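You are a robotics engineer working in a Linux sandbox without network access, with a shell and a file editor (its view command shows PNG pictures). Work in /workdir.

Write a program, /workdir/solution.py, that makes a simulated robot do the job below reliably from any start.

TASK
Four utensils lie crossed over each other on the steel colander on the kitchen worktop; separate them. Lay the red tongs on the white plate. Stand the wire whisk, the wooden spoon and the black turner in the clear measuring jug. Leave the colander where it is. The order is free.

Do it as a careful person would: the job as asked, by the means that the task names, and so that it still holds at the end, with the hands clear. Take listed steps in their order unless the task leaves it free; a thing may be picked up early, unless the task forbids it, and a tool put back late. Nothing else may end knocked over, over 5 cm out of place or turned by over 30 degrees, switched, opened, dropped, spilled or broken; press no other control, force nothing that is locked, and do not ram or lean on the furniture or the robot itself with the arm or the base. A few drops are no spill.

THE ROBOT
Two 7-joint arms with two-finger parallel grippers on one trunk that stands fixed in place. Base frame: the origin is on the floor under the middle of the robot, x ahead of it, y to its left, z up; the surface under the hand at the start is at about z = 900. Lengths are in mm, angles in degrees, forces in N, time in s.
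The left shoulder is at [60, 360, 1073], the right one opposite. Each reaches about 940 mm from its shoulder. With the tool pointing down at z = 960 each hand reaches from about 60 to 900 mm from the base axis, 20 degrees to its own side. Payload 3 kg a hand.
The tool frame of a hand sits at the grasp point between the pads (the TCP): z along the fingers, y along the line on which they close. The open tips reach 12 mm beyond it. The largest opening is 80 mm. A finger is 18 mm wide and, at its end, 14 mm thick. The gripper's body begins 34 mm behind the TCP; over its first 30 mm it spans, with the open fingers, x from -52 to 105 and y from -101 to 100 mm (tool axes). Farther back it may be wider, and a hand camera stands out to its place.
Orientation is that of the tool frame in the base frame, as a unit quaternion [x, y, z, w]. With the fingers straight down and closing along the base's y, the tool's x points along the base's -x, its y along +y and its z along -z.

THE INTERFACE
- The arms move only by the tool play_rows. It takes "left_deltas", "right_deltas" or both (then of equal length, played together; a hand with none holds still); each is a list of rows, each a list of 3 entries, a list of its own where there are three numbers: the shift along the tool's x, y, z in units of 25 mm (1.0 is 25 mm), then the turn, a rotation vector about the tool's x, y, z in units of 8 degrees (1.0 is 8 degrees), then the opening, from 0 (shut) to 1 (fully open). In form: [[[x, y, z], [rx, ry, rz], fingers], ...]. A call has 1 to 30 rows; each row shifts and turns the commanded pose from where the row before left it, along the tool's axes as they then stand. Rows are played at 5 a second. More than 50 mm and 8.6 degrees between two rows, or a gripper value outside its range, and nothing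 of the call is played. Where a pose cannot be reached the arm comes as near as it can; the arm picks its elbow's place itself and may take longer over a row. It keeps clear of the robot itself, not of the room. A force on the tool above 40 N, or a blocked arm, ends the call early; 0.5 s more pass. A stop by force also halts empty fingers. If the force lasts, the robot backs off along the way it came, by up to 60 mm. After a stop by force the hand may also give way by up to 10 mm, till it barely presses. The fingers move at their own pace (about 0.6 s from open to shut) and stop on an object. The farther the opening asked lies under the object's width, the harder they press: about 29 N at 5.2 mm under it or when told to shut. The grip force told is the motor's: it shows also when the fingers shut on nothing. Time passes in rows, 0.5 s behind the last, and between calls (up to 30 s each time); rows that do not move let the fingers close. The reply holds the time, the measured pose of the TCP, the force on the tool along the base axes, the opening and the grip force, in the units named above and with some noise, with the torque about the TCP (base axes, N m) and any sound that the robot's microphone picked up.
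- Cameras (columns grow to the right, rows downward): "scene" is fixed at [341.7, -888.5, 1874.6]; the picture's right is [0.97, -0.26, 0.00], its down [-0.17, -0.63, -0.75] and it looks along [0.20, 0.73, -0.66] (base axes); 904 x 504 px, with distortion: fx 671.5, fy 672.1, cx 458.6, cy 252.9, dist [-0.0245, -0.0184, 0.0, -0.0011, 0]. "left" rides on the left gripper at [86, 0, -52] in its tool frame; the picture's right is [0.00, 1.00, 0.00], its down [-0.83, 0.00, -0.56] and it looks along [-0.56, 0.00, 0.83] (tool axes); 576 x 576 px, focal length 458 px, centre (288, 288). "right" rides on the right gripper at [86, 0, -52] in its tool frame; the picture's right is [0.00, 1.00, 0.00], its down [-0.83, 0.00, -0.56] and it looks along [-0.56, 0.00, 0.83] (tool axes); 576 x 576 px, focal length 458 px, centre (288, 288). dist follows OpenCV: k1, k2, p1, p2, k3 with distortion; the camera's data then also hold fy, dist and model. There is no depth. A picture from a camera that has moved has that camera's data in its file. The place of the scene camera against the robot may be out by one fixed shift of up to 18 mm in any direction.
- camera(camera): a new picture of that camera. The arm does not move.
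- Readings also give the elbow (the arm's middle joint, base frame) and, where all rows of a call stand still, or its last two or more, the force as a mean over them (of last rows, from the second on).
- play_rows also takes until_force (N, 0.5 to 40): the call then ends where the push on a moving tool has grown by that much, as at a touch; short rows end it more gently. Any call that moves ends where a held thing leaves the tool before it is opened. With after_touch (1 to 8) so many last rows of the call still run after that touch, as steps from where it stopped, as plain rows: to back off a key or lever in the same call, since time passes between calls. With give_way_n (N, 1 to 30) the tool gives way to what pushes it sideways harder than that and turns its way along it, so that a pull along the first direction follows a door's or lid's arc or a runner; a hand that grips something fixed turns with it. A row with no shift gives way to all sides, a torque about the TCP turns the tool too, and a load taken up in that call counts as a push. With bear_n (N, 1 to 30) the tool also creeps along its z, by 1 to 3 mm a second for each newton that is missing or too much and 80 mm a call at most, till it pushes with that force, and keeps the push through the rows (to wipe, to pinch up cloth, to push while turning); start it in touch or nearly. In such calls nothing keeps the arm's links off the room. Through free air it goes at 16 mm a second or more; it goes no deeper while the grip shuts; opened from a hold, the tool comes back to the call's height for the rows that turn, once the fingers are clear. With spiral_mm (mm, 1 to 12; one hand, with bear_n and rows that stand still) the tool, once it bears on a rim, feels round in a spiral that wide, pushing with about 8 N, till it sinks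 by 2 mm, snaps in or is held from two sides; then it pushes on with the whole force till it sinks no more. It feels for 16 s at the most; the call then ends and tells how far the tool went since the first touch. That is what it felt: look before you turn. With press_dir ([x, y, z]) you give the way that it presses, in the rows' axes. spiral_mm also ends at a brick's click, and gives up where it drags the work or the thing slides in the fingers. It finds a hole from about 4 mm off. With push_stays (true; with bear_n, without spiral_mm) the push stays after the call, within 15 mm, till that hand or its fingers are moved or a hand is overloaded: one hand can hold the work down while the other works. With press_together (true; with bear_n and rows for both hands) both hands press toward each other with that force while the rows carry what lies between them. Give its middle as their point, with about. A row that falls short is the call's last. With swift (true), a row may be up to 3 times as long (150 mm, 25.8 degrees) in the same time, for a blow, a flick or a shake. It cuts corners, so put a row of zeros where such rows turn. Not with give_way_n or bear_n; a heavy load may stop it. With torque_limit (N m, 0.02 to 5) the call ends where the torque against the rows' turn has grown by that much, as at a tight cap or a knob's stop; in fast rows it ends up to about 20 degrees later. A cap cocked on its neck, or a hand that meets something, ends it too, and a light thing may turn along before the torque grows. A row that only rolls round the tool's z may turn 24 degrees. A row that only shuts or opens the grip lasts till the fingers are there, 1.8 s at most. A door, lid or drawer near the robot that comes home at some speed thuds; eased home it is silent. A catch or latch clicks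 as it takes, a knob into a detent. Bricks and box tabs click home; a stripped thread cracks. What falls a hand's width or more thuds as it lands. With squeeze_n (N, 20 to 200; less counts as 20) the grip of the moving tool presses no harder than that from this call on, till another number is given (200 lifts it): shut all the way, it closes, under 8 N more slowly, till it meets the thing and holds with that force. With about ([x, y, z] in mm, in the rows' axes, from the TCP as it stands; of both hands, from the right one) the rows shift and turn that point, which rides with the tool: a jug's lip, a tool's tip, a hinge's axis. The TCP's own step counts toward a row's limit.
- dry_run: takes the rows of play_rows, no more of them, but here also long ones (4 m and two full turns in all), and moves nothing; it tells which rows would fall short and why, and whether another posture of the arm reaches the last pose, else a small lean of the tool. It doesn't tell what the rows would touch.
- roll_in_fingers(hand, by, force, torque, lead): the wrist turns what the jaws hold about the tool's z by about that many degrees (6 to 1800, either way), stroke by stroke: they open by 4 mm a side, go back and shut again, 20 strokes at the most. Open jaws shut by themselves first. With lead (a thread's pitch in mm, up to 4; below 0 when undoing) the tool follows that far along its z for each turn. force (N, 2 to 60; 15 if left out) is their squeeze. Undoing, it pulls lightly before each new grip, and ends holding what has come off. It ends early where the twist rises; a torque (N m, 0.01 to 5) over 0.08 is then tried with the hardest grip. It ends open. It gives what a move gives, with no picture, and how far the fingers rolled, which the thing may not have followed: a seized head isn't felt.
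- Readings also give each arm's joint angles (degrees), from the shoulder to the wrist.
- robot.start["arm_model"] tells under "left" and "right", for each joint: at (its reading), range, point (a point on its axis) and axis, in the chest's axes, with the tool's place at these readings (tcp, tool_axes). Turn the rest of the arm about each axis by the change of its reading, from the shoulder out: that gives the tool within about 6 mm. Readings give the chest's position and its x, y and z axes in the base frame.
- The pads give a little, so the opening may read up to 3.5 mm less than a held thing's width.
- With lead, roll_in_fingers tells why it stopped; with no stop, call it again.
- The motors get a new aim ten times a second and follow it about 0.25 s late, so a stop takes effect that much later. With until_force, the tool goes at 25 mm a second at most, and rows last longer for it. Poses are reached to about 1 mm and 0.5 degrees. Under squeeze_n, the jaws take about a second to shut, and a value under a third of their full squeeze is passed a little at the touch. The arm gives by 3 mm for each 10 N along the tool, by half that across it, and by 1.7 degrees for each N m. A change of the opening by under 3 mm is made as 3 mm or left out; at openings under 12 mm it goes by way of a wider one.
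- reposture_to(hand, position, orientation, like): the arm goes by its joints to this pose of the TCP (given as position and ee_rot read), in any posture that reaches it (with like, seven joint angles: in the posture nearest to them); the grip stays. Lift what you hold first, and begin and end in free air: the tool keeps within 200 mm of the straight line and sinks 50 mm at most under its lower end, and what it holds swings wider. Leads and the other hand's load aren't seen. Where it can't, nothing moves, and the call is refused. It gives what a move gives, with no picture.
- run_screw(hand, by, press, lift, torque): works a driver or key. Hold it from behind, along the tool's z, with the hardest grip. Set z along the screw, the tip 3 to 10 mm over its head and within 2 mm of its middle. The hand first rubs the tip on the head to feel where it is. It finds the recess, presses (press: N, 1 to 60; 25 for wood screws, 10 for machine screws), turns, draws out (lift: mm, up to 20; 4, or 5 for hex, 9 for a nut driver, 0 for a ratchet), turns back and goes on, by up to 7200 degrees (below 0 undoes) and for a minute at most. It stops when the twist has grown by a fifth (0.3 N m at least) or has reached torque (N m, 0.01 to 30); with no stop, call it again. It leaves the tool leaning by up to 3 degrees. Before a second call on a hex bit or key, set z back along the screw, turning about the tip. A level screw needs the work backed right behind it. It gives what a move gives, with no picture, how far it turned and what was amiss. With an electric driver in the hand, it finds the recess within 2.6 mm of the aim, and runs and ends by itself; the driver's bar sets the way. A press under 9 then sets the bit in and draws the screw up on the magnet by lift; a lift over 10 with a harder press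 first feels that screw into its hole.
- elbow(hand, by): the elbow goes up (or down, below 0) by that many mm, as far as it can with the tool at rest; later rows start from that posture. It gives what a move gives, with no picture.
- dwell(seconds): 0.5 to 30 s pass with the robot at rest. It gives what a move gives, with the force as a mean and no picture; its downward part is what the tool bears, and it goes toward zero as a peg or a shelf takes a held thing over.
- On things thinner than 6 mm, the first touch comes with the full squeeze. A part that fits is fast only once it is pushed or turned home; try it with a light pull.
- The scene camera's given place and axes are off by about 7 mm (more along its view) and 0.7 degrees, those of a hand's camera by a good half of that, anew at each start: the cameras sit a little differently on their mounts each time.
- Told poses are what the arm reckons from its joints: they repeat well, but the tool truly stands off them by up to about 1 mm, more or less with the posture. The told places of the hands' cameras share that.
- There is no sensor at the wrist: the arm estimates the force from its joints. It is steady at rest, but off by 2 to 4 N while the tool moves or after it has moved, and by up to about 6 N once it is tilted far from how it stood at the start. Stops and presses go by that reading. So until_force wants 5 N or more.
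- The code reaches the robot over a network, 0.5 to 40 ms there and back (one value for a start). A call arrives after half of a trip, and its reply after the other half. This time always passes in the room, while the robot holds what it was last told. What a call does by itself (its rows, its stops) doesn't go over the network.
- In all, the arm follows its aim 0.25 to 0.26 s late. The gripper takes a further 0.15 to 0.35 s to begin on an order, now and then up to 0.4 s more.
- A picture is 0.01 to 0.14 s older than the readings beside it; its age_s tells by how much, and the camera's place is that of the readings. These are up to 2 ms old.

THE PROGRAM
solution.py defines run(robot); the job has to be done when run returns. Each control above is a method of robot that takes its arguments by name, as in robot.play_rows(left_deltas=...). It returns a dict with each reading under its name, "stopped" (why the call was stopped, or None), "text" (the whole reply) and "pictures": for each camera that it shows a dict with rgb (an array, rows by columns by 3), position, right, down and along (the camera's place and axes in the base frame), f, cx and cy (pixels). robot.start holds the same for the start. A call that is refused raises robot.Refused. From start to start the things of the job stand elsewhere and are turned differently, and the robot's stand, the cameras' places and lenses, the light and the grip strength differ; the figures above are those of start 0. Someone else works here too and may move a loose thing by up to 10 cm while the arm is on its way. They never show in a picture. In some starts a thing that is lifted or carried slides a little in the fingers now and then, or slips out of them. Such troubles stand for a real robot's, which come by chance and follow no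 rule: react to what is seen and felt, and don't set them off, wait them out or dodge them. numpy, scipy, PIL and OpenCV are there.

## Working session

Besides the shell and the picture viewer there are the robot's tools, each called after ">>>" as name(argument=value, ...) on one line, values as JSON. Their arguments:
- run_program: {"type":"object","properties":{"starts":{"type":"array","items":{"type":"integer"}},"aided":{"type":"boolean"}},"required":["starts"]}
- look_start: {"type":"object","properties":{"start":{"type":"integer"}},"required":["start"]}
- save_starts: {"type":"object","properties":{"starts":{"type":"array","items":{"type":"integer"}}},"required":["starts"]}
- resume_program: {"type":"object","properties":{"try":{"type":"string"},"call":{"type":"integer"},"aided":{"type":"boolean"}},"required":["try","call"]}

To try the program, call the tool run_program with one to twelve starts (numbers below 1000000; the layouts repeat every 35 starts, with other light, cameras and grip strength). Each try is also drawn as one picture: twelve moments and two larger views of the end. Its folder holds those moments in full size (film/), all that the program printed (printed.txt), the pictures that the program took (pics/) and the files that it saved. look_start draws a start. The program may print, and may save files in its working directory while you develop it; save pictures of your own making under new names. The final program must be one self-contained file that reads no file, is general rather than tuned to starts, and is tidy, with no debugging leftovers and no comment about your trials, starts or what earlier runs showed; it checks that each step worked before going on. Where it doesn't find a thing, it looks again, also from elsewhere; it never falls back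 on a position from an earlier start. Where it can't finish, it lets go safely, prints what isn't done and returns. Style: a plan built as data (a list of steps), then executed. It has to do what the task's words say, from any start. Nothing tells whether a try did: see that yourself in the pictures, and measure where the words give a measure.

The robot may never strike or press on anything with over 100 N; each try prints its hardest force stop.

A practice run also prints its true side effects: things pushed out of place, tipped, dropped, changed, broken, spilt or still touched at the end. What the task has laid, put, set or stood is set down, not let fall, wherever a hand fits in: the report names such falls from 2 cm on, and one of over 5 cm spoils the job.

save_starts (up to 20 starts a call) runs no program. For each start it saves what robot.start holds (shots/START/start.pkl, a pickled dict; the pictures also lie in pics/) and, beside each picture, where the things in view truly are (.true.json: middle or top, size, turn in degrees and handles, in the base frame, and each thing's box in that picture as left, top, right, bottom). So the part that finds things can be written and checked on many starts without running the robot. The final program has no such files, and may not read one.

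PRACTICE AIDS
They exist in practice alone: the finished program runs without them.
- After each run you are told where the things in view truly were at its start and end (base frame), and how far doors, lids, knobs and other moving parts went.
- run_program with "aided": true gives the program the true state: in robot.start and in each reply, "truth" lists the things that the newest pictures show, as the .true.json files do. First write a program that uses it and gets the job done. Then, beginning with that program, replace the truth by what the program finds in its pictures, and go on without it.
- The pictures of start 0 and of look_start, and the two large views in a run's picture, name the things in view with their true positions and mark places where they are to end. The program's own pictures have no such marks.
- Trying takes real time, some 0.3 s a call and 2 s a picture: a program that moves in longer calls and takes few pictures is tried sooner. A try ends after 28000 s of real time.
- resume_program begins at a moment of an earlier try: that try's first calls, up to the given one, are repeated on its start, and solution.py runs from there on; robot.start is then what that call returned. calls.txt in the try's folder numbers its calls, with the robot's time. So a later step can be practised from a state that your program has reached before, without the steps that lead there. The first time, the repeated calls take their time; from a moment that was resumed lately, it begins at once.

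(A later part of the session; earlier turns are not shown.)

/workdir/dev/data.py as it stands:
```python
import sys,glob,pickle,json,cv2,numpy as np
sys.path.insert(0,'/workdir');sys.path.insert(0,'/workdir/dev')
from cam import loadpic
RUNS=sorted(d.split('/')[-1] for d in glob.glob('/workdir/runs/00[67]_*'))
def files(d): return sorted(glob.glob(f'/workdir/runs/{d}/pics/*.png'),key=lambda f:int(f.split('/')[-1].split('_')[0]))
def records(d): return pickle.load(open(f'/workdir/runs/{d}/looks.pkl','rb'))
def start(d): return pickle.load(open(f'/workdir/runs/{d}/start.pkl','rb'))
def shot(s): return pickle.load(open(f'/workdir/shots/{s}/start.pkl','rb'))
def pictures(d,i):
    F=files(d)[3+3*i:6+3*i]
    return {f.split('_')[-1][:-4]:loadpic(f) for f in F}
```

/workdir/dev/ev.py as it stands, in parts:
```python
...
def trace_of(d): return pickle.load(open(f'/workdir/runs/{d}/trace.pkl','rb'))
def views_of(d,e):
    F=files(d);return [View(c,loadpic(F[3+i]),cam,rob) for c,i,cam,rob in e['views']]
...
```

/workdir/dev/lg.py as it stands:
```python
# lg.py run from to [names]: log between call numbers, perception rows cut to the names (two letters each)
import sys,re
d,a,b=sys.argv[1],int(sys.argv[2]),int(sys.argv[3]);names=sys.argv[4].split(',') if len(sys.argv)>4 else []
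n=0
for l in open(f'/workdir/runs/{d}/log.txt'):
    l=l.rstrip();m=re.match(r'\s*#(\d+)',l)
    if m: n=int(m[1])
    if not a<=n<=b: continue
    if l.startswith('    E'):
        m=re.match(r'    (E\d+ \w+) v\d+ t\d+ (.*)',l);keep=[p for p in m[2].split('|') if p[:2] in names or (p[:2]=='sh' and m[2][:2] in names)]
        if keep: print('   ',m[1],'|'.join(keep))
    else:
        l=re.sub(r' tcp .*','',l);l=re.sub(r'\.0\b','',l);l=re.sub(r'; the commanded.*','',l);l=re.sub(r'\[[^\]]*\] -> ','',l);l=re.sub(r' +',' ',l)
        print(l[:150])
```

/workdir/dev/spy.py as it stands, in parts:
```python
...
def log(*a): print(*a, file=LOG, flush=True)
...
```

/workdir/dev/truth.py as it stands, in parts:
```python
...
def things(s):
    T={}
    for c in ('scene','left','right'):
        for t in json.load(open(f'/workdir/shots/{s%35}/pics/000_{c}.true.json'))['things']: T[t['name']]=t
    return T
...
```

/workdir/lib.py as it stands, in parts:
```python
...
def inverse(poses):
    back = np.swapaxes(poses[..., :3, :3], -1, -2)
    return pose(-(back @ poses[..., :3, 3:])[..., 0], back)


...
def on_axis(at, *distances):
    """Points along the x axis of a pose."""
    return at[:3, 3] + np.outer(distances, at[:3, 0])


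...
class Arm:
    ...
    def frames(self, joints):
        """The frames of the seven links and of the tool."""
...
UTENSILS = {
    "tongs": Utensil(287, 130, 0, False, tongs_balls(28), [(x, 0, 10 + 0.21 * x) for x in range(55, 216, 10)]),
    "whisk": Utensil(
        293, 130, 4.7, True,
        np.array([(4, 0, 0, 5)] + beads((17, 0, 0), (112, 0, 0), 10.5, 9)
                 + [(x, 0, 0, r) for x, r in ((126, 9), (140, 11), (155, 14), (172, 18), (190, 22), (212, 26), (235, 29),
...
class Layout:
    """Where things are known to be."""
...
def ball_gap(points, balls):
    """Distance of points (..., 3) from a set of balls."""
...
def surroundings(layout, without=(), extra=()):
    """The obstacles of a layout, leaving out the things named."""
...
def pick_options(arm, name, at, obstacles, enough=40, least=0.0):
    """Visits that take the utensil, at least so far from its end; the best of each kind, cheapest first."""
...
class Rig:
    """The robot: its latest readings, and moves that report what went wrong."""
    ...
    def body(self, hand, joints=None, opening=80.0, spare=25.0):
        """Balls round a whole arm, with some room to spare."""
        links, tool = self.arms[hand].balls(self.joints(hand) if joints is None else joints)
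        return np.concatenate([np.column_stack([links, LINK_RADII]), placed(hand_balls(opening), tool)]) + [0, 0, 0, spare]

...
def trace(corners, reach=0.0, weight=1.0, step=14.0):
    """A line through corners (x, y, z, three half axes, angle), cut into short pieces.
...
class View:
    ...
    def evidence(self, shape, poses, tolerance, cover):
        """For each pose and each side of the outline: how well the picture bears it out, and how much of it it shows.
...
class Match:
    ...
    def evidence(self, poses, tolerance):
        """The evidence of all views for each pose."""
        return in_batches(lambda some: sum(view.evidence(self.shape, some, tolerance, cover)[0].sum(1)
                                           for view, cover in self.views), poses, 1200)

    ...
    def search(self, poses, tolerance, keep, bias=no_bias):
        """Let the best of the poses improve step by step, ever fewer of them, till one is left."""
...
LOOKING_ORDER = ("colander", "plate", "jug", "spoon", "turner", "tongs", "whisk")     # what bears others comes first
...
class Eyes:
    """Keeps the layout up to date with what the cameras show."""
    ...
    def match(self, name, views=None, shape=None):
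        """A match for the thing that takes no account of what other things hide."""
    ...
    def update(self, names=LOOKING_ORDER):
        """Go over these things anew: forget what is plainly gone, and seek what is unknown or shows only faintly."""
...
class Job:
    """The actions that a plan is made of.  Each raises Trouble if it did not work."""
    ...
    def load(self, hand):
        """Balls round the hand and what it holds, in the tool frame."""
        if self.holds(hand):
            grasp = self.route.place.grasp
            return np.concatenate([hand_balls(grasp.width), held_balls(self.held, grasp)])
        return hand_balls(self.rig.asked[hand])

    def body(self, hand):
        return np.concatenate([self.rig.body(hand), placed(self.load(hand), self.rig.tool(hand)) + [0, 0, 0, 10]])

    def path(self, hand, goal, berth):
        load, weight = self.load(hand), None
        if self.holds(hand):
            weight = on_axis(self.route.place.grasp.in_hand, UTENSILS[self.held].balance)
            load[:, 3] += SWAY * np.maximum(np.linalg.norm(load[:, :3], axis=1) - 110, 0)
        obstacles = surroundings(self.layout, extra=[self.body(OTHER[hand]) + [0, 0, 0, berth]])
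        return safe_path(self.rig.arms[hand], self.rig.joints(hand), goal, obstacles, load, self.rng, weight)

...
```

```bash
cd /workdir && cat > /tmp/piv.py <<'EOF'
import re,glob,sys,numpy as np
for f in sorted(glob.glob('/workdir/runs/0*/log.txt')):
    cur=None;route=''
    def out():
        if cur and cur['n'] in sys.argv[1:]:
            P=np.array(cur['p']);ax=P[:,3:]-P[:,:3];ax/=np.linalg.norm(ax,axis=1)[:,None]
            ang=np.degrees(np.arccos(np.clip(ax@ax[0],-1,1)))
            print(f.split('/')[-2],cur['r'],cur['n'],'w',cur['w'][0],cur['w'][-1],'ang',' '.join(f'{c-cur["c"][0]}:{a:.0f}' for c,a in list(zip(cur['c'],ang))[1:9]))
    for l in open(f):
        m=re.search(r'route (\S+)',l) if l.startswith('  route') else None
        if m: route=m[1]
        if re.match(r'#\d+ t\d+ take',l): out();cur=None
        m=re.search(r'#(\d+) t\d+ inhand (\w+) \[(.*?)\] w (\S+)',l)
        if m:
            cur=cur or dict(n=m[2],r=route,p=[],w=[],c=[]);cur['p'].append([float(x) for x in m[3].split()]);cur['w'].append(m[4]);cur['c'].append(int(m[1]))
    out()
EOF
python3 /tmp/piv.py whisk
```

```text
006_start1 r245p0r30:3.1 whisk w 50.4 46.2 ang 1:9 3:9
006_start14 r230p20r10:2.3 whisk w 53.4 52.8 ang 1:2 2:1 4:3
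006_start2 r216p-20r0:1.7 whisk w 53.4 53.4 ang 
006_start34 r95p10r0:0.2 whisk w 19.9 19.9 ang 
006_start34 r190p0r0:0.4 whisk w 41.2 40.8 ang 1:23
007_start35 l215p0r-20:1.2 whisk w 49.5 49.5 ang 
007_start36 r250p0r30:3.4 whisk w 49.1 49.1 ang 
007_start37 r251p-20r0:2.1 whisk w 48.9 48.9 ang 
007_start38 r251p-30r50:3.1 whisk w 46.1 42.2 ang 3:0 5:2
007_start39 l240p0r-20:1.8 whisk w 52.9 52.9 ang 
007_start44 r230p0r20:1.8 whisk w 54.5 54.5 ang 
007_start50 r250p0r30:4.1 whisk w 47.8 47.8 ang 
007_start53 l240p-10r-20:1.9 whisk w 52.7 52.7 ang 
007_start57 r240p-10r-40:2.2 whisk w 54.2 54.2 ang 
007_start62 r75p30r0:0.8 whisk w 20.3 20.3 ang 
007_start62 l190p0r0:0.6 whisk w 40.3 40.3 ang 
008_start0 l190p0r-20:0.5 whisk w 41.0 41.0 ang 
008_start3 r250p0r40:2.7 whisk w 49.6 46.1 ang 3:1 6:3 16:4 21:5
008_start5 r230p-10r30:1.8 whisk w 54.2 54.2 ang 10:2 15:2
009_start13 r215p0r30:1.5 whisk w 51.7 51.6 ang 1:9 18:11 23:8
010_start1 r250p0r30:2.6 whisk w 49.0 47.3 ang 1:24 2:10 3:9 5:10 6:11 17:13
010_start10 r250p10r30:2.5 whisk w 47.9 46.9 ang 1:2 2:3 5:5 20:5 28:7
010_start2 r216p-20r20:2.1 whisk w 52.1 50.9 ang 21:1 29:4
010_start4 l240p0r-20:1.8 whisk w 51.4 51.4 ang 
010_start6 r230p0r-20:1.5 whisk w 52.8 52.8 ang 
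010_start7 r230p10r30:1.6 whisk w 53.9 51.9 ang 1:23 2:14 3:12 4:8 5:9 6:20 19:19
010_start8 r215p0r30:1.5 whisk w 54.1 52.4 ang 1:2 5:4 16:1
010_start9 r215p0r30:1.1 whisk w 51.8 50.6 ang 2:1 4:6 15:5
```

```bash
cd /workdir && cat > dev/st.py <<'EOF'
import sys;sys.path.insert(0,'/workdir/dev')
from data import *
import lib
from lib import *
np.set_printoptions(precision=1,suppress=True,linewidth=170)
def build(x):
    if type(x) is dict and '_type' in x: return getattr(lib,x['_type'])(**{k:build(v) for k,v in x.items() if k!='_type'})
    return {k:build(v) for k,v in x.items()} if type(x) is dict else [build(v) for v in x] if type(x) is list else x
class Rob:
    class Refused(Exception): pass
    def __init__(s,d): s.start=start(d)
def job_at(d,call,step=None):
    S=[s for s in pickle.load(open(f'/workdir/runs/{d}/trace.pkl','rb'))['states'] if s['call']==call and step in (None,s['step'])][0];S=build(S)
    cal=Eyes.calibrate;Eyes.calibrate=lambda *a:None;j=Job(Rob(d));Eyes.calibrate=cal
    j.layout.kitchen=S['layout'].kitchen;j.layout.things.update(S['layout'].things);j.rig.now=S['now'];j.rig.mounts=S['mounts'];j.route=S['route'];j.held=S['held'];return j
def desc(v):
    g = inverse(v.grasp.in_hand); z = g[:3, 2]
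    return f"{v.hand[0]}{g[0,3]:.0f}p{np.degrees(np.arcsin(z[0])):.0f}r{np.degrees(np.arctan2(z[1],-z[2])):.0f}:{v.cost:.1f}"
EOF
cat > /tmp/d1.py <<'EOF'
import sys;sys.path.insert(0,'/workdir/dev')
from st import *
j=job_at('010_start7',167);L=j.layout;at=L.things['spoon'];print(on_axis(at,0,299),at[:3,2])
ob=surroundings(L,('spoon',))
for h,arm in j.rig.arms.items():
    for least in (185,0): print(h,least,[desc(v) for v in pick_options(arm,'spoon',at,ob,least=least)][:6])
arm=j.rig.arms['left']
for q in ([141,58,-127,82,28,61,-166],[147,62,-127,84,26,61,-168],[154,65,-126,86,23,61,-169]):
    F=arm.frames(np.array(q,float));B=j.rig.body('left',np.array(q,float),spare=0);R=j.rig.body('right',np.array([67,39,-60,73,-41,100,-97.]),spare=0)
    g=ball_gap(B[:,:3],R)-B[:,3];print(F[[2,3,4,6,7],:3,3].round().tolist(),g.min(),g.argmin())
EOF
python3 /tmp/d1.py; python3 dev/lg.py 010_start4 10 200 to | grep -A32 'choose_route tongs' | tail -32
```

```text
[[ 839.  -720.8  903.8]
 [ 612.8 -525.3  908.2]] [-0.1 -0.1  1. ]
left 185 []
left 0 []
right 185 []
right 0 []
[[-148.0, 191.0, 1240.0], [-86.0, 157.0, 1282.0], [101.0, -70.0, 1542.0], [122.0, -111.0, 1618.0], [313.0, -148.0, 1546.0]] 107.90606628697967 46
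[[-174.0, 208.0, 1221.0], [-118.0, 165.0, 1265.0], [42.0, -86.0, 1521.0], [56.0, -132.0, 1594.0], [248.0, -176.0, 1529.0]] 113.73927335536015 46
[[-197.0, 234.0, 1206.0], [-150.0, 183.0, 1250.0], [-20.0, -93.0, 1497.0], [-13.0, -145.0, 1568.0], [178.0, -199.0, 1508.0]] 110.42552627358742 65
 route r74p20r-30:2.6 plate 2.6 cpu 2
#48 t99 take tongs
    E10 fol to e8,1 q54/1.6
 #62 t126 play_rows moved tongs [932, -67, 1048] z [1019, 1078] yaw 82
 #63 t128 inhand tongs [-31. -10. 42. -62. -3. 56.] w 21.8
 #64 t129 inhand tongs [-28. -10. 45. -58. -3. 62.] w 21.8
 width 21.8 of 25.75
#64 t129 put tongs
 #65 t132 inhand tongs [-19. -12. 51. -38. -2. 79.] w 14.1
 #66 t134 inhand tongs [-16. -13. 52. -35. -2. 80.] w 14.1
 #68 t137 inhand tongs [-31. -14. 43. -56. -3. 65.] w 14.1
    E11 fin to e34,62 q29/1.2|shift [-11.  -2.  -9.  36.  -1.  74.]
#72 t142 choose_place tongs
 route r74p20r-30:2.6 plate 1.3 cpu 1
 #76 t149 inhand tongs [-14. -12. 54. -30. -1. 83.] w 14.4
    E13 fin to e37,69 q43/1.4|shift [-15.  -1. -14.  64.   6.  53.]
#80 t154 choose_place tongs
 TROUBLE no place for the tongs as it is held
 route r74p20r-30:2.6 plate 1.3 cpu 1
 TROUBLE no place for the tongs as it is held
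#80 t154 choose_place tongs
 TROUBLE no place for the tongs as it is held
 route r74p20r-30:2.6 plate 1.3 cpu 1
#80 t154 choose_place tongs
 TROUBLE no place for the tongs as it is held
 route r74p20r-30:2.6 plate 1.3 cpu 1
#80 t154 choose_place tongs
 TROUBLE no place for the tongs as it is held
 route r74p20r-30:2.6 plate 1.3 cpu 1
#80 t154 choose_place tongs
 TROUBLE no place for the tongs as it is held
 route r74p20r-30:2.6 plate 1.3 cpu 1
```

```bash
cd /workdir && python3 dev/lg.py 010_start1 50 400 wh,sp,tu | grep -v 'choose_route\|inhand' | awk '!/^    E/ || /m[0-9][0-9]|!/' | sed -E 's/\|?(wh|sp|tu)\?? e[0-9]+,[0-9]+ (m[0-9] )?q[^|]*//g' | cut -c1-120 | head -90
```

```text
 route r190p0r40:0.8 jug 2 cpu 8
#54 t116 take whisk
    E11 fol sp e422,164 m29 q15/0.3>19/0.6|wh e10,10 m31 q57/1.8
 CHANGE the whisk does not lie as it seemed to
 width 68 of 44
 route r250p10r30:3.4 jug 2 cpu 6
#63 t136 take whisk
    E12 fol |wh e10,4 m13 q53/1.5
 CHANGE the whisk does not lie as it seemed to
 width 80 of 58
 route r190p0r30:1.1 jug 1.9 cpu 5
#70 t153 take whisk
    E13 fol sp e421,170 m14 q13/0.2>13/0.4
 #78 STOPPED stopped in row 3 (right hand): the force on the tool changed by as much as was asked
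 #78 t174 play_rows moved whisk [899, -84, 1044] z [976, 1112] yaw -78
 TROUBLE the right arm was stopped: stopped in row 3 (right hand): the force on the tool changed by as much as was asked
 width 67.8 of 44
#80 t176 survey
    E15 upd sp e3,3 m420 q16/1.3>18/1.2>42/3.3>32/3.1|wh e3,16 m22 q57/3.7
 route r250p0r30:2.6 jug 1.9 cpu 12
#93 t190 take whisk
    E17 fol |wh e4,26 m10 q56/1.3
 width 48.5 of 58
#107 t243 put whisk
 #108 t246 reposture_to moved spoon [802, -179, 1033] z [1023, 1042] yaw -11
 #108 t246 reposture_to moved turner [745, -137, 1028] z [1011, 1045] yaw -3
 #110 t248 reposture_to moved spoon [802, -184, 1031] z [1018, 1045] yaw -13
 #110 t248 reposture_to moved turner [746, -140, 1028] z [1014, 1042] yaw -5
 #111 t249 reposture_to moved jug [773, -294, 972] z [900, 1045] yaw 166
    E19 fol sp e1,4 m79 q-1/1.4>58/1.4|tu e2,7 m119 q-28/1.2>59/1.4
#116 t258 choose_place whisk
 route r250p0r30:2.6 jug 1.5 cpu 7
 #135 STOPPED stopped in row 6 (right hand): the force on the tool changed by as much as was asked
 #136 t296 play_rows moved whisk [808, -285, 1034] z [894, 1174] yaw 64
    E24 fol |wh e14,27 m28 q39/1.2>40/1.2
#140 t298 inspect whisk
 route r48p30r30:5.6 spare spot 4.7 cpu 7
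#148 t312 take spoon
 width 11.6 of 12
#168 t362 put spoon
#179 t384 choose_place spoon
 route r48p30r30:5.6 spare spot 3.8 cpu 5
 #193 t409 play_rows moved spoon [686, -568, 908] z [900, 916] yaw 97
    E33 fol sp e3,6 m15 q46/1.5
#197 t411 inspect spoon
 CHANGE the spoon was laid down for a new grasp
 route r201p0r10:2.1 jug 2.4 cpu 7
#202 t418 take spoon
 #220 STOPPED stopped in row 4 (right hand): the held thing left the tool
 TROUBLE the spoon slipped out of the fingers
 width 0 of 12
#222 t460 survey
 route r181p0r-10:0.3 jug 6.1 cpu 3
#236 t476 take turner
 width 8.4 of 9.5
#252 t534 put turner
 #254 REFUSED it found no way there; nothing moved right [ 44. 46. -39. 49. 36. 97. -93.] [ 8. 29. 56. 36. -7. 84. 100.]
 #261 REFUSED it found no way there; nothing moved right [ 1. 44. -34. 57. 113. 127. 62.] [ 8. 29. 56. 36. -7. 84. 100.]
 #276 t582 play_rows moved whisk [797, -280, 1034] z [895, 1173] yaw 71
 #276 t582 play_rows moved turner [776, -356, 1043] z [896, 1190] yaw -124
    E44 fol |tu! e48,65 q-33/1.3>12/1.5|wh e11,24 m26 q33/1.5>35/1.5
#280 t584 inspect turner
    E45 fol |tu! e48,65 q-36/1.1>4/1.4
 TROUBLE the turner is no longer where it was
#287 t595 survey
    E47 upd |tu e3,2 m65 q15/3.0>21/3.0
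 route r201p0r-10:2.5 jug 3.7 cpu 1
#301 t616 take spoon
 width 10.1 of 12
#317 t673 put spoon
    E53 fol tu! e5,5 q3/1.0>8/1.0
 #334 t706 play_rows moved spoon [751, -322, 1033] z [902, 1164] yaw -125
    E54 fol sp e2,3 m92 q0/1.6>45/1.7
#338 t708 inspect spoon
real 3533 cpu 499
```

```bash
cd /workdir && sed -n 2,4p runs/010_start1/log.txt | cut -c1-330; grep -E 'E(10|11|12|13|16) ' runs/010_start1/log.txt | cut -c1-250; grep -E 'inhand whisk' runs/010_start1/log.txt | head -5; python3 dev/lg.py 010_start10 50 80 wh | head -8; python3 dev/ev.py 300 010_start1:2:whisk 010_start1:11:whisk 010_start1:45:turner 010_start7:42:turner
```

```text
    E0 upd v3 t5 co e12,-1 q22/1.5|pl e1,0 q64/1.3|ju e13,11 q28/1.1
    E1 upd v6 t83 co e4,1 m9 q24/3.8|pl e1,0 q60/2.2|ju? e13,11 q11/3.2>7/3.2>7/3.2|sp e451,185 q17/3.3>-26/1.4>15/2.1>19/2.1>8/1.9>15/2.1|tu e4,5 q19/3.2>-38/1.4>-12/2.0>23/0.3>-0/2.9>-5/3.1|to? NONE q15/3.5>-31/1.3>-21/0.1>20/0.1>-4/2.9>-8/3.1|wh e4,4 q41/3.3>20/3.3
    E2 adj v6 t14 co e1,-1 m4 q|pl e2,0 q|ju? e2,-0 m15 q|sp e452,201 m20 q|tu e0,3 m4 q|to? NONE q|wh e2,20 m23 q
    E10 fol v3 t3 co e2,2 q52/0.8|pl e3,0 q78/1.8|ju e3,1 q36/0.5|sp e439,174 m52 q13/1.4>19/1.3|tu e4,5 q68/1.2|to e3,7 m4 q39/2.1|wh e2,21 q58/1.4
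    E11 fol v3 t4 co e3,-1 q42/1.0|pl e3,0 q44/0.1|ju e3,-0 q26/0.8|sp e422,164 m29 q15/0.3>19/0.6|tu e2,2 q61/1.4|to e3,7 q46/0.2|wh e10,10 m31 q57/1.8
    E12 fol v3 t5 co e2,2 q42/1.0|pl e3,0 q41/0.1|ju e4,1 q21/1.1>22/1.1|sp e422,164 q19/0.3>24/0.5|tu e2,3 q62/1.3|to e3,7 q51/0.2|wh e10,4 m13 q53/1.5
    E13 fol v3 t4 co e1,-2 q45/0.9|pl e3,0 q73/0.3|ju e4,1 q35/0.7|sp e421,170 m14 q13/0.2>13/0.4|tu e1,1 q65/1.4|to e3,7 q53/0.3|wh e10,6 m8 q56/1.7
    E16 adj v6 t17 co e0,-1 q|pl e3,0 q|ju e1,1 q|sp e3,4 q|tu e1,1 q|to e5,12 q|wh e3,16 q
  #106 t241 inhand whisk [184.   4.  57. 106.  -4.  38.] w 49.0
  #107 t243 inhand whisk [149.  10. 127.  85.  -0.  77.] w 48.5
  #108 t246 inhand whisk [173.  10.  92.  99.  -1.  59.] w 47.9
  #109 t247 inhand whisk [176.  10.  86. 102.  -1.  55.] w 47.9
  #111 t249 inhand whisk [175.  11.  89. 101.  -0.  57.] w 47.7
#54 t104 choose_route whisk
 route r215p0r30:1.5 jug 1.8 cpu 11
#54 t104 take whisk
    E10 fol wh e5,20 m15 q57/1.5
 CHANGE the whisk does not lie as it seemed to
 width 76 of 52
#60 t122 choose_route whisk
 route r250p10r30:2.5 jug 1.8 cpu 11
```

View /workdir/v/ov.png

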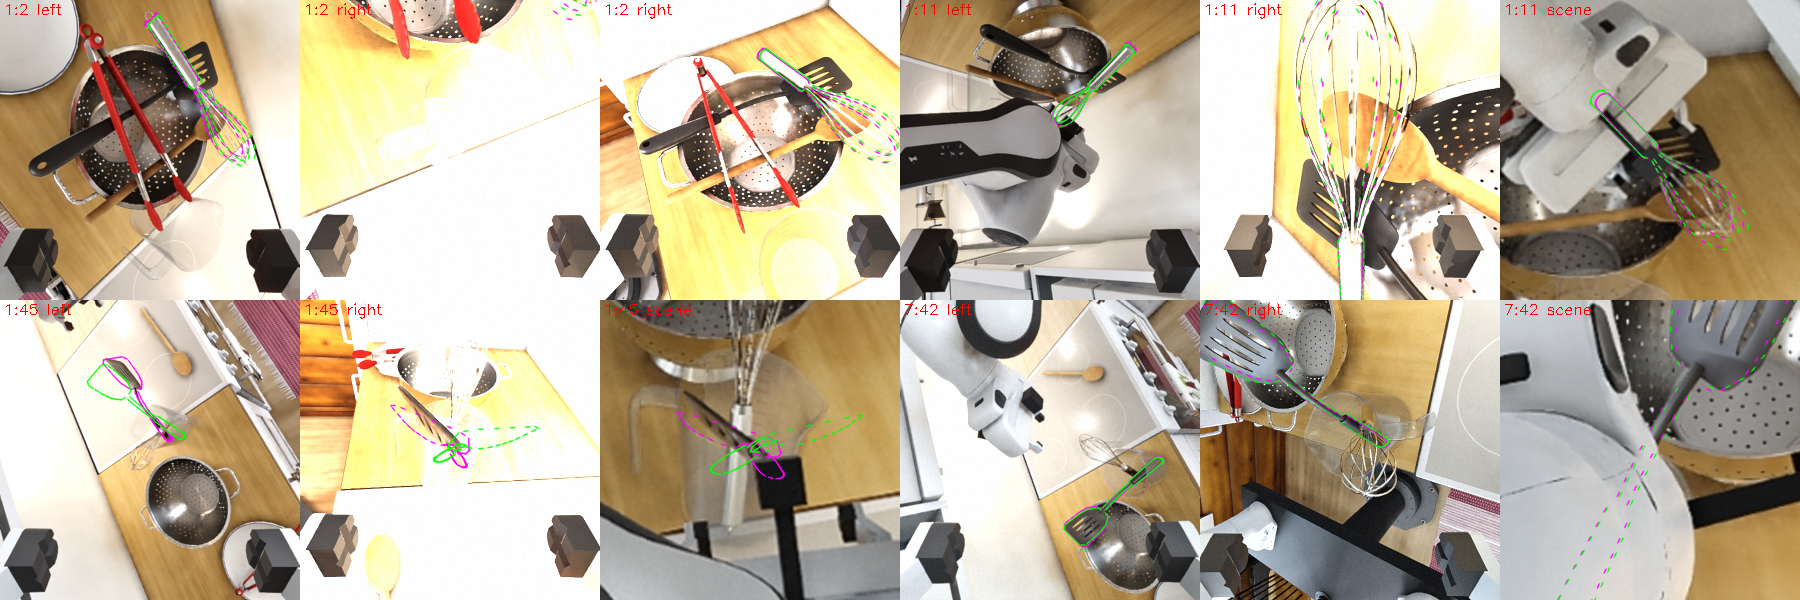

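```bash
cd /workdir && cat > /tmp/ratio.py <<'EOF'
import sys;sys.path.insert(0,'/workdir/dev')
from ev import *
from st import Rob
import lib
def mv(n,a,b):
    s=(0,UTENSILS[n].length) if n in UTENSILS else (0,)
    return np.linalg.norm(on_axis(a,*s)-on_axis(b,*s),axis=1).max()
def one(d):
    cv2.setNumThreads(1);E=trace_of(d)['events'];out=[];last={};Eyes.calibrate=lambda *a:None
    for i,e in enumerate(E):
        if e['method']=='follow_all':
            eyes=None
            for n,at in e['est'].items():
                if n in e['before'] and n in last and n in e['truth'] and mv(n,at,e['before'][n])>5:
                    if eyes is None: eyes=Eyes(Rig(Rob(d)),Layout(e['kitchen'],dict(e['est'])));eyes.views=views_of(d,e)
                    m=eyes.match(n);P=np.array([e['before'][n],at]);r=[m.evidence(P,t) for t in (4,7)]
                    out.append((d,i,n,mv(n,at,e['before'][n]),mv(n,e['truth'][n],last[n]),r,e['found'][n][0][2],at[2,0]))
        last={n:t for n,t in e['truth'].items() if n in e['est']}
    return out
if __name__=='__main__':
    from multiprocessing import Pool
    ds=[d.split('/')[-2] for d in sorted(glob.glob('/workdir/runs/01*/trace.pkl')+glob.glob('/workdir/runs/008*/trace.pkl'))]
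    with Pool(2) as p: R=sum(p.map(one,ds,1),[])
    pickle.dump(R,open('/tmp/ratio.pkl','wb'))
    for n in LOOKING_ORDER:
        for moved in (False,True):
            print(n,'MOVED' if moved else 'still',' '.join(f'{r[3]:.0f}{"J" if r[7]>.5 else ""}:{r[5][0][0]/r[5][0][1]:.1f}' for r in sorted(R,key=lambda r:-r[3]) if r[2]==n and (r[4]>4)==moved)[:520])
EOF
export OMP_NUM_THREADS=1 OPENBLAS_NUM_THREADS=1; time python3 /tmp/ratio.py
```

```text
colander still 14:0.3
colander MOVED 
plate still 8:0.5
plate MOVED 
jug still 22:0.4 16:0.2 6:0.8 6:0.6
jug MOVED 11:0.8 8:0.7
spoon still 79:-0.4 52:0.6 44:-0.7 29:0.2 20:0.6 15J:0.7 14:-0.0 12J:0.6 11:0.7 9:0.9 8:0.9 8:0.8 8:0.9 8:0.8 7J:0.8 6:0.9 5:0.9 5J:0.8
spoon MOVED 47:-0.6 23J:0.0 16J:0.3 10J:0.8 6J:0.5 6:0.6 5J:0.6
turner still 170:-1.0 119:-0.4 21:0.2 20:0.5 15J:0.7 9J:0.8 6:0.9 6J:0.3 6:0.9 5J:0.7 5:0.9
turner MOVED 25J:0.5
tongs still 9:0.9 9:0.8 8:0.7 7:0.7 6:0.6 6:0.7 6:0.8 6:0.6 6:0.8 5:1.0
tongs MOVED 
whisk still 91J:0.4 31:0.9 26J:0.8 15:0.9 15:0.8 14:1.0 13J:0.8 13:1.0 12:0.9 12:0.9 12J:1.0 11J:1.0 11:1.0 11J:0.9 11J:0.8 11J:0.9 10:1.0 10:0.9 10J:0.9 10:0.9 9:0.9 9J:0.9 9J:0.9 8J:0.9 8J:0.9 8J:0.7 8:0.9 7J:0.9 7J:0.9 7J:0.9 7:0.9 7:0.9 6J:1.0 6J:0.9 5J:1.0 5J:1.0 5:1.0 5:0.9 5J:0.9 5J:1.0 5J:0.9
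whisk MOVED 31J:0.4 27J:0.5 26J:0.6 24J:0.5 24J:0.5 22J:0.7 20J:0.7 16J:0.5 13J:0.8 12J:0.8 11J:1.0 5J:1.0 5J:0.9 5J:0.9
real	0m41.280s
user	0m49.196s
sys	0m1.247s
```

```bash
cd /workdir && python3 dev/lg.py 010_start1 214 223 sp | cut -c1-140;  grep -n -B6 -A3 'left the tool' runs/010_start9/log.txt | cut -c1-170 | grep -v ' E[0-9]'; python3 /tmp/piv.py spoon turner tongs | awk '{m=0; for(i=8;i<=NF;i++){split($i,a,":"); if(a[2]>m)m=a[2]}; if(m>5) print}'
```

```text
 #220 STOPPED stopped in row 4 (right hand): the held thing left the tool
 #220 t456 inhand spoon [-114. 4. 33. -55. 4. 32.] w 0
 TROUBLE the spoon slipped out of the fingers
 width 0 of 12
#222 t460 survey
    E37 upd sp e3,3 q-1/2.7>-6/1.0>18/1.4>46/1.8>19/1.9
    E38 adj sp e3,2 q
70-  CHANGE the turner was laid down for a new grasp
71-#189 t336 choose_route turner
72-  route r151p0r0:0.4 spare spot 1.2 cpu 3
73-#189 t336 take turner
75:  #207 STOPPED stopped in row 6 (right hand): the held thing left the tool; the commanded pose is now the measured one
76-  #207 t371 inhand turner [102.  12.  45.  -4.   7.  45.] w 0.0
77-  TROUBLE the turner slipped out of the fingers
78-  width 0.0 of 9.5
006_start2 r213p-20r30:4.4 turner w 4.4 0.0 ang 1:12
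008_start0 l201p-30r0:0.5 turner w 8.7 8.7 ang 1:4 4:7
010_start1 r48p30r30:5.6 spoon w 11.6 11.6 ang 4:5 5:8 8:10
010_start4 r74p20r-30:2.6 tongs w 21.8 14.1 ang 1:5 2:31 3:31 5:18 13:36 18:16
```

```bash
cd /workdir; ls; wc -l src/*.py; cat build.py; cat src/p0_head.py src/p1_arm.py
```

```text
build.py
dev
digest.py
lib.py
mont.py
o1.txt
o2.txt
pics
runs
shots
showlooks.py
solution.py
src
start0
t1.py
t2.py
t3.py
t4.py
t5.py
t6.py
tab.py
tab2.py
v
   98 src/p0_head.py
  123 src/p1_arm.py
   79 src/p2_things.py
  196 src/p3_world.py
  384 src/p4_plan.py
   68 src/p5_rig.py
  240 src/p6_views.py
  314 src/p7_eyes.py
  424 src/p8_job.py
 1926 total
import glob,sys
def source(upto='p9'):
    return ''.join(open(f).read() for f in sorted(glob.glob('/workdir/src/p*.py')) if f.split('/')[-1][:2]<=upto)
if __name__=='__main__':
    s=source()
    for extra in sys.argv[1:]: s+='\n\n'+open(extra).read()
    open('/workdir/solution.py','w').write(s.rstrip()+'\n'); open('/workdir/lib.py','w').write(source())
"""Clear four utensils off a colander: the tongs onto the plate, the others into the measuring jug.

Lengths are in mm and angles in degrees.  Poses are 4 x 4 matrices in the robot's base frame.
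"""
from collections import Counter
from dataclasses import dataclass, field, replace
from functools import cache

import cv2
import numpy as np
from scipy.optimize import least_squares, minimize
from scipy.spatial.transform import Rotation

HANDS = ("left", "right")
CAMERAS = (*HANDS, "scene")
OTHER = {"left": "right", "right": "left"}
UP = np.array([0.0, 0.0, 1.0])


class Trouble(Exception):
    """A step did not work out; the message says why."""


class Change(Trouble):
    """Things are not as the plan took them to be, but they are in sight: a new plan is all that it takes."""


# ---------------------------------------------------------------------------------- geometry

def dot(a, b):
    return np.einsum("...i,...i->...", a, b)


def unit(v):
    return v / np.sqrt(dot(v, v) + 1e-18)[..., None]


def heading(angle):
    a = np.radians(angle)
    return np.stack([np.cos(a), np.sin(a), np.zeros_like(a)], -1)


def turn(axes, *angles):
    """Rotation matrices from Euler angles, which may be arrays."""
    angles = np.stack(np.broadcast_arrays(*angles), -1).astype(float)
    flat = Rotation.from_euler(axes, angles.reshape(-1, len(axes)), degrees=True).as_matrix()
    return flat.reshape(angles.shape[:-1] + (3, 3))


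def pose(position=(0, 0, 0), rotation=np.eye(3)):
    position = np.asarray(position, float)
    out = np.zeros(np.broadcast_shapes(position.shape[:-1], rotation.shape[:-2]) + (4, 4))
    out[..., :3, :3], out[..., :3, 3], out[..., 3, 3] = rotation, position, 1
    return out


def inverse(poses):
    back = np.swapaxes(poses[..., :3, :3], -1, -2)
    return pose(-(back @ poses[..., :3, 3:])[..., 0], back)


def apply(poses, points):
    """Points (n, 3) carried by poses (..., 4, 4): (..., n, 3)."""
    return points @ np.swapaxes(poses[..., :3, :3], -1, -2) + poses[..., None, :3, 3]


def shifted(poses, offset):
    return pose(poses[..., :3, 3] + offset, poses[..., :3, :3])


def angle_between(a, b):
    return np.degrees(np.arccos(np.clip(dot(unit(a), unit(b)), -1, 1)))


def realigned(old, new):
    """The pose old with the origin and the x axis of new, turned no more than that takes."""
    return pose(new[:3, 3], Rotation.align_vectors([new[:3, 0]], [old[:3, 0]])[0].as_matrix() @ old[:3, :3])


def on_axis(at, *distances):
    """Points along the x axis of a pose."""
    return at[:3, 3] + np.outer(distances, at[:3, 0])


def grid(*axes):
    """All combinations of the values along the axes, one flat array for each axis."""
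    return [a.ravel() for a in np.meshgrid(*axes, indexing="ij")]


def in_batches(function, rows, size):
    """function(rows), worked out for so many rows at a time to spare memory."""
    return np.concatenate([function(rows[first:first + size]) for first in range(0, max(len(rows), 1), size)])


def beads(start, end, radius, count):
    """A row of balls (x, y, z, radius)."""
    return [(*p, radius) for p in np.linspace(start, end, count)]


# ---------------------------------------------------------------------------------- the arms

UPPER_ARM, FOREARM, ELBOW_OFFSET, WRIST_OFFSET, TOOL_LENGTH = 316.0, 384.0, 82.5, 88.0, 207.0
LINKS = [(0, 0, 0), (0, 0, -1), (0, UPPER_ARM, 1), (ELBOW_OFFSET, 0, 1),      # offset, length, sine of the twist
         (-ELBOW_OFFSET, FOREARM, -1), (0, 0, 1), (WRIST_OFFSET, 0, 1)]
FLANGE = pose((0, 0, TOOL_LENGTH), turn("z", 180))
JOINT_SENSE = {"left": np.array([-1, 1, -1, -1, -1, -1, -1]), "right": np.array([1, 1, 1, -1, 1, -1, 1])}
JOINT_ZERO = np.array([0, 0, 0, 0, 0, 180, 0])

# Balls that cover each link, in that link's frame.
LINK_BALLS = [
    beads((0, 0, -290), (0, 0, -120), 75, 3) + [(0, -70, 0, 62)],
    [(0, 0, 0, 66), (0, 0, 70, 62), (0, -110, 0, 62), (0, -180, 0, 62)],
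    [(0, 0, -80, 62), (40, 25, -35, 60), (82, 55, 0, 58)],
    [(0, 0, 0, 60), (0, 0, 55, 58), (-45, 45, 25, 60), (-82, 95, 0, 62)],
    [(0, 0, -230, 62), (0, 25, -185, 58), (0, 60, -145, 42), (0, 82, -105, 36), (0, 88, -60, 38),
     (0, 78, 0, 54), (0, 35, 0, 54)],
    [(0, 0, 5, 54), (45, 5, 0, 54), (88, 38, 0, 52), (88, -15, 0, 52)],
    [(0, 0, 80, 50)] + beads((0, -55, 82), (0, 55, 82), 34, 2),
]
# The gripper's body, the block on its back and the camera on its stalk, in the tool frame.
HAND_BALLS = np.array(
    beads((0, -86, -52), (0, 86, -52), 20, 11) + beads((0, -76, -80), (0, 76, -80), 33, 6)
    + beads((-40, 0, -66), (-40, 0, -92), 20, 2) + [(90, 0, -56, 25)] + beads((68, 0, -70), (42, 0, -88), 13, 3))


def finger_balls(opening):
    side = [(x, y, 9, 3) for x in (-6.5, 6.5) for y in (2.5, 11.5)]
    side += [(x, y, z, r) for x in (-3, 3) for y, z, r in ((7, 4, 8), (8, -6, 9), (12, -18, 11), (15, -29, 12))]
    return np.array([(x, s * (opening / 2 + y), z, r) for s in (-1, 1) for x, y, z, r in side])


class Arm:
    """Kinematics of one arm.  Joint angles are as the robot reads them, and may come in batches."""

    def __init__(self, hand, start):
        model = start["arm_model"][hand]
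        self.hand = hand
        self.sense = JOINT_SENSE[hand]
        self.shoulder = np.add(start["chest position"], model["point"][0])
        self.low, self.high = np.array(model["range"], float).T

    def frames(self, joints):
        """The frames of the seven links and of the tool."""
        q = np.radians(np.asarray(joints, float) * self.sense + JOINT_ZERO)
        cos, sin = np.cos(q), np.sin(q)
        out = np.empty(q.shape[:-1] + (8, 4, 4))
        last = pose(self.shoulder)
        for i, (offset, length, twist) in enumerate(LINKS):
            step = np.zeros(q.shape[:-1] + (4, 4))
            across, along = (2, 1) if twist else (1, 2)
            step[..., 0, 0], step[..., 0, 1], step[..., 0, 3], step[..., 3, 3] = cos[..., i], -sin[..., i], offset, 1
            step[..., across, 0], step[..., across, 1] = (twist or 1) * sin[..., i], (twist or 1) * cos[..., i]
            step[..., along, 2], step[..., along, 3] = -twist or 1, (-twist or 1) * length
            last = out[..., i, :, :] = last @ step
        out[..., 7, :, :] = last @ FLANGE
        return out

    def tool(self, joints):
        return self.frames(joints)[..., 7, :, :]

    def balls(self, joints):
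        """The centres of the links' balls, and the tool's pose."""
        frames = self.frames(joints)
        parts = [apply(frames[..., i, :, :], np.array(b, float)[:, :3]) for i, b in enumerate(LINK_BALLS)]
        return np.concatenate(parts, -2), frames[..., 7, :, :]

    def slack(self, joints):
        """How far the nearest joint is from its stop."""
        return np.minimum(joints - self.low, self.high - joints).min(-1)

    def postures(self, tools, step=6.0, slack=7.0):
        """Postures that reach the tool poses, swept over the last joint: (index of the pose, joints)."""
        index, last = grid(np.arange(len(tools)), np.arange(self.low[6] + slack, self.high[6] - slack, step))
        flange = (tools @ inverse(FLANGE))[index]
        q7 = np.radians(last * self.sense[6])[:, None]
        x6, y6 = np.cos(q7) * flange[:, :3, 0] - np.sin(q7) * flange[:, :3, 1], -flange[:, :3, 2]
        reach = flange[:, :3, 3] - WRIST_OFFSET * x6 - self.shoulder
        l1, l2 = np.hypot(UPPER_ARM, ELBOW_OFFSET), np.hypot(FOREARM, ELBOW_OFFSET)
        stretched = np.arctan2(ELBOW_OFFSET, UPPER_ARM) + np.arctan2(ELBOW_OFFSET, FOREARM)
        found = []
        with np.errstate(invalid="ignore"):
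            q4 = -stretched - np.arccos((dot(reach, reach) - l1 ** 2 - l2 ** 2) / (2 * l1 * l2))
            s4, c4 = np.sin(q4)[:, None], np.cos(q4)[:, None]
            side = UPPER_ARM * s4 + ELBOW_OFFSET * (c4 - 1)
            ahead = UPPER_ARM * c4 - ELBOW_OFFSET * s4 + FOREARM
            rx, ry = dot(reach, x6), dot(reach, y6)
            for wrist in (1, -1):
                q6 = np.arctan2(rx, ry) + wrist * np.arccos(ahead[:, 0] / np.hypot(rx, ry))
                s6, c6 = np.sin(q6)[:, None], np.cos(q6)[:, None]
                y4, x5 = s6 * x6 + c6 * y6, c6 * x6 - s6 * y6
                x4 = (reach - ahead * y4) / side
                z4 = np.cross(x4, y4)
                q5 = np.arctan2(-dot(x5, z4), dot(x5, x4))
                x3, z3 = c4 * x4 - s4 * y4, s4 * x4 + c4 * y4
                for k in (1, -1):
                    q = np.stack([np.arctan2(k * z3[:, 1], k * z3[:, 0]), k * np.arccos(z3[:, 2]),
                                  np.arctan2(-k * z4[:, 2], -k * x3[:, 2]), q4, q5, q6, q7[:, 0]], -1)
                    q = ((np.degrees(q) - JOINT_ZERO) * self.sense - self.low) % 360 + self.low
                    good = (self.slack(q) >= slack) & (q[:, 3] > np.degrees(stretched) + slack)
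                    found.append((index[good], q[good]))
        return np.concatenate([f[0] for f in found]), np.concatenate([f[1] for f in found])

    def follow(self, joints, tools):
        """The posture that the least joint motion gives for nearby tool poses, and whether it gets there."""
        q = np.array(joints, float)
        for _ in range(10):
            frames = self.frames(q)
            tool = frames[..., 7, :, :]
            twist = np.cross(tool[..., :3, :3], tools[..., :3, :3], axis=-2).sum(-1) / 2
            error = np.concatenate([(tools[..., :3, 3] - tool[..., :3, 3]) / 300, twist], -1)
            if np.abs(error).max(initial=0) < 3e-4:
                break
            axes = frames[..., :7, :3, 2] * self.sense[:, None]
            lever = (tool[..., None, :3, 3] - frames[..., :7, :3, 3]) / 300
            jac = np.concatenate([np.cross(axes, lever), axes], -1)
            gram = np.swapaxes(jac, -1, -2) @ jac + 1e-3 * np.eye(6)
            change = np.degrees(jac @ np.linalg.solve(gram, error[..., None]))[..., 0]
            change /= np.maximum(np.abs(change).max(-1, keepdims=True) / 12, 1)
            q = np.clip(q + change, self.low + 1, self.high - 1)
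        return q, np.abs(error).max(-1) < 4e-3
```

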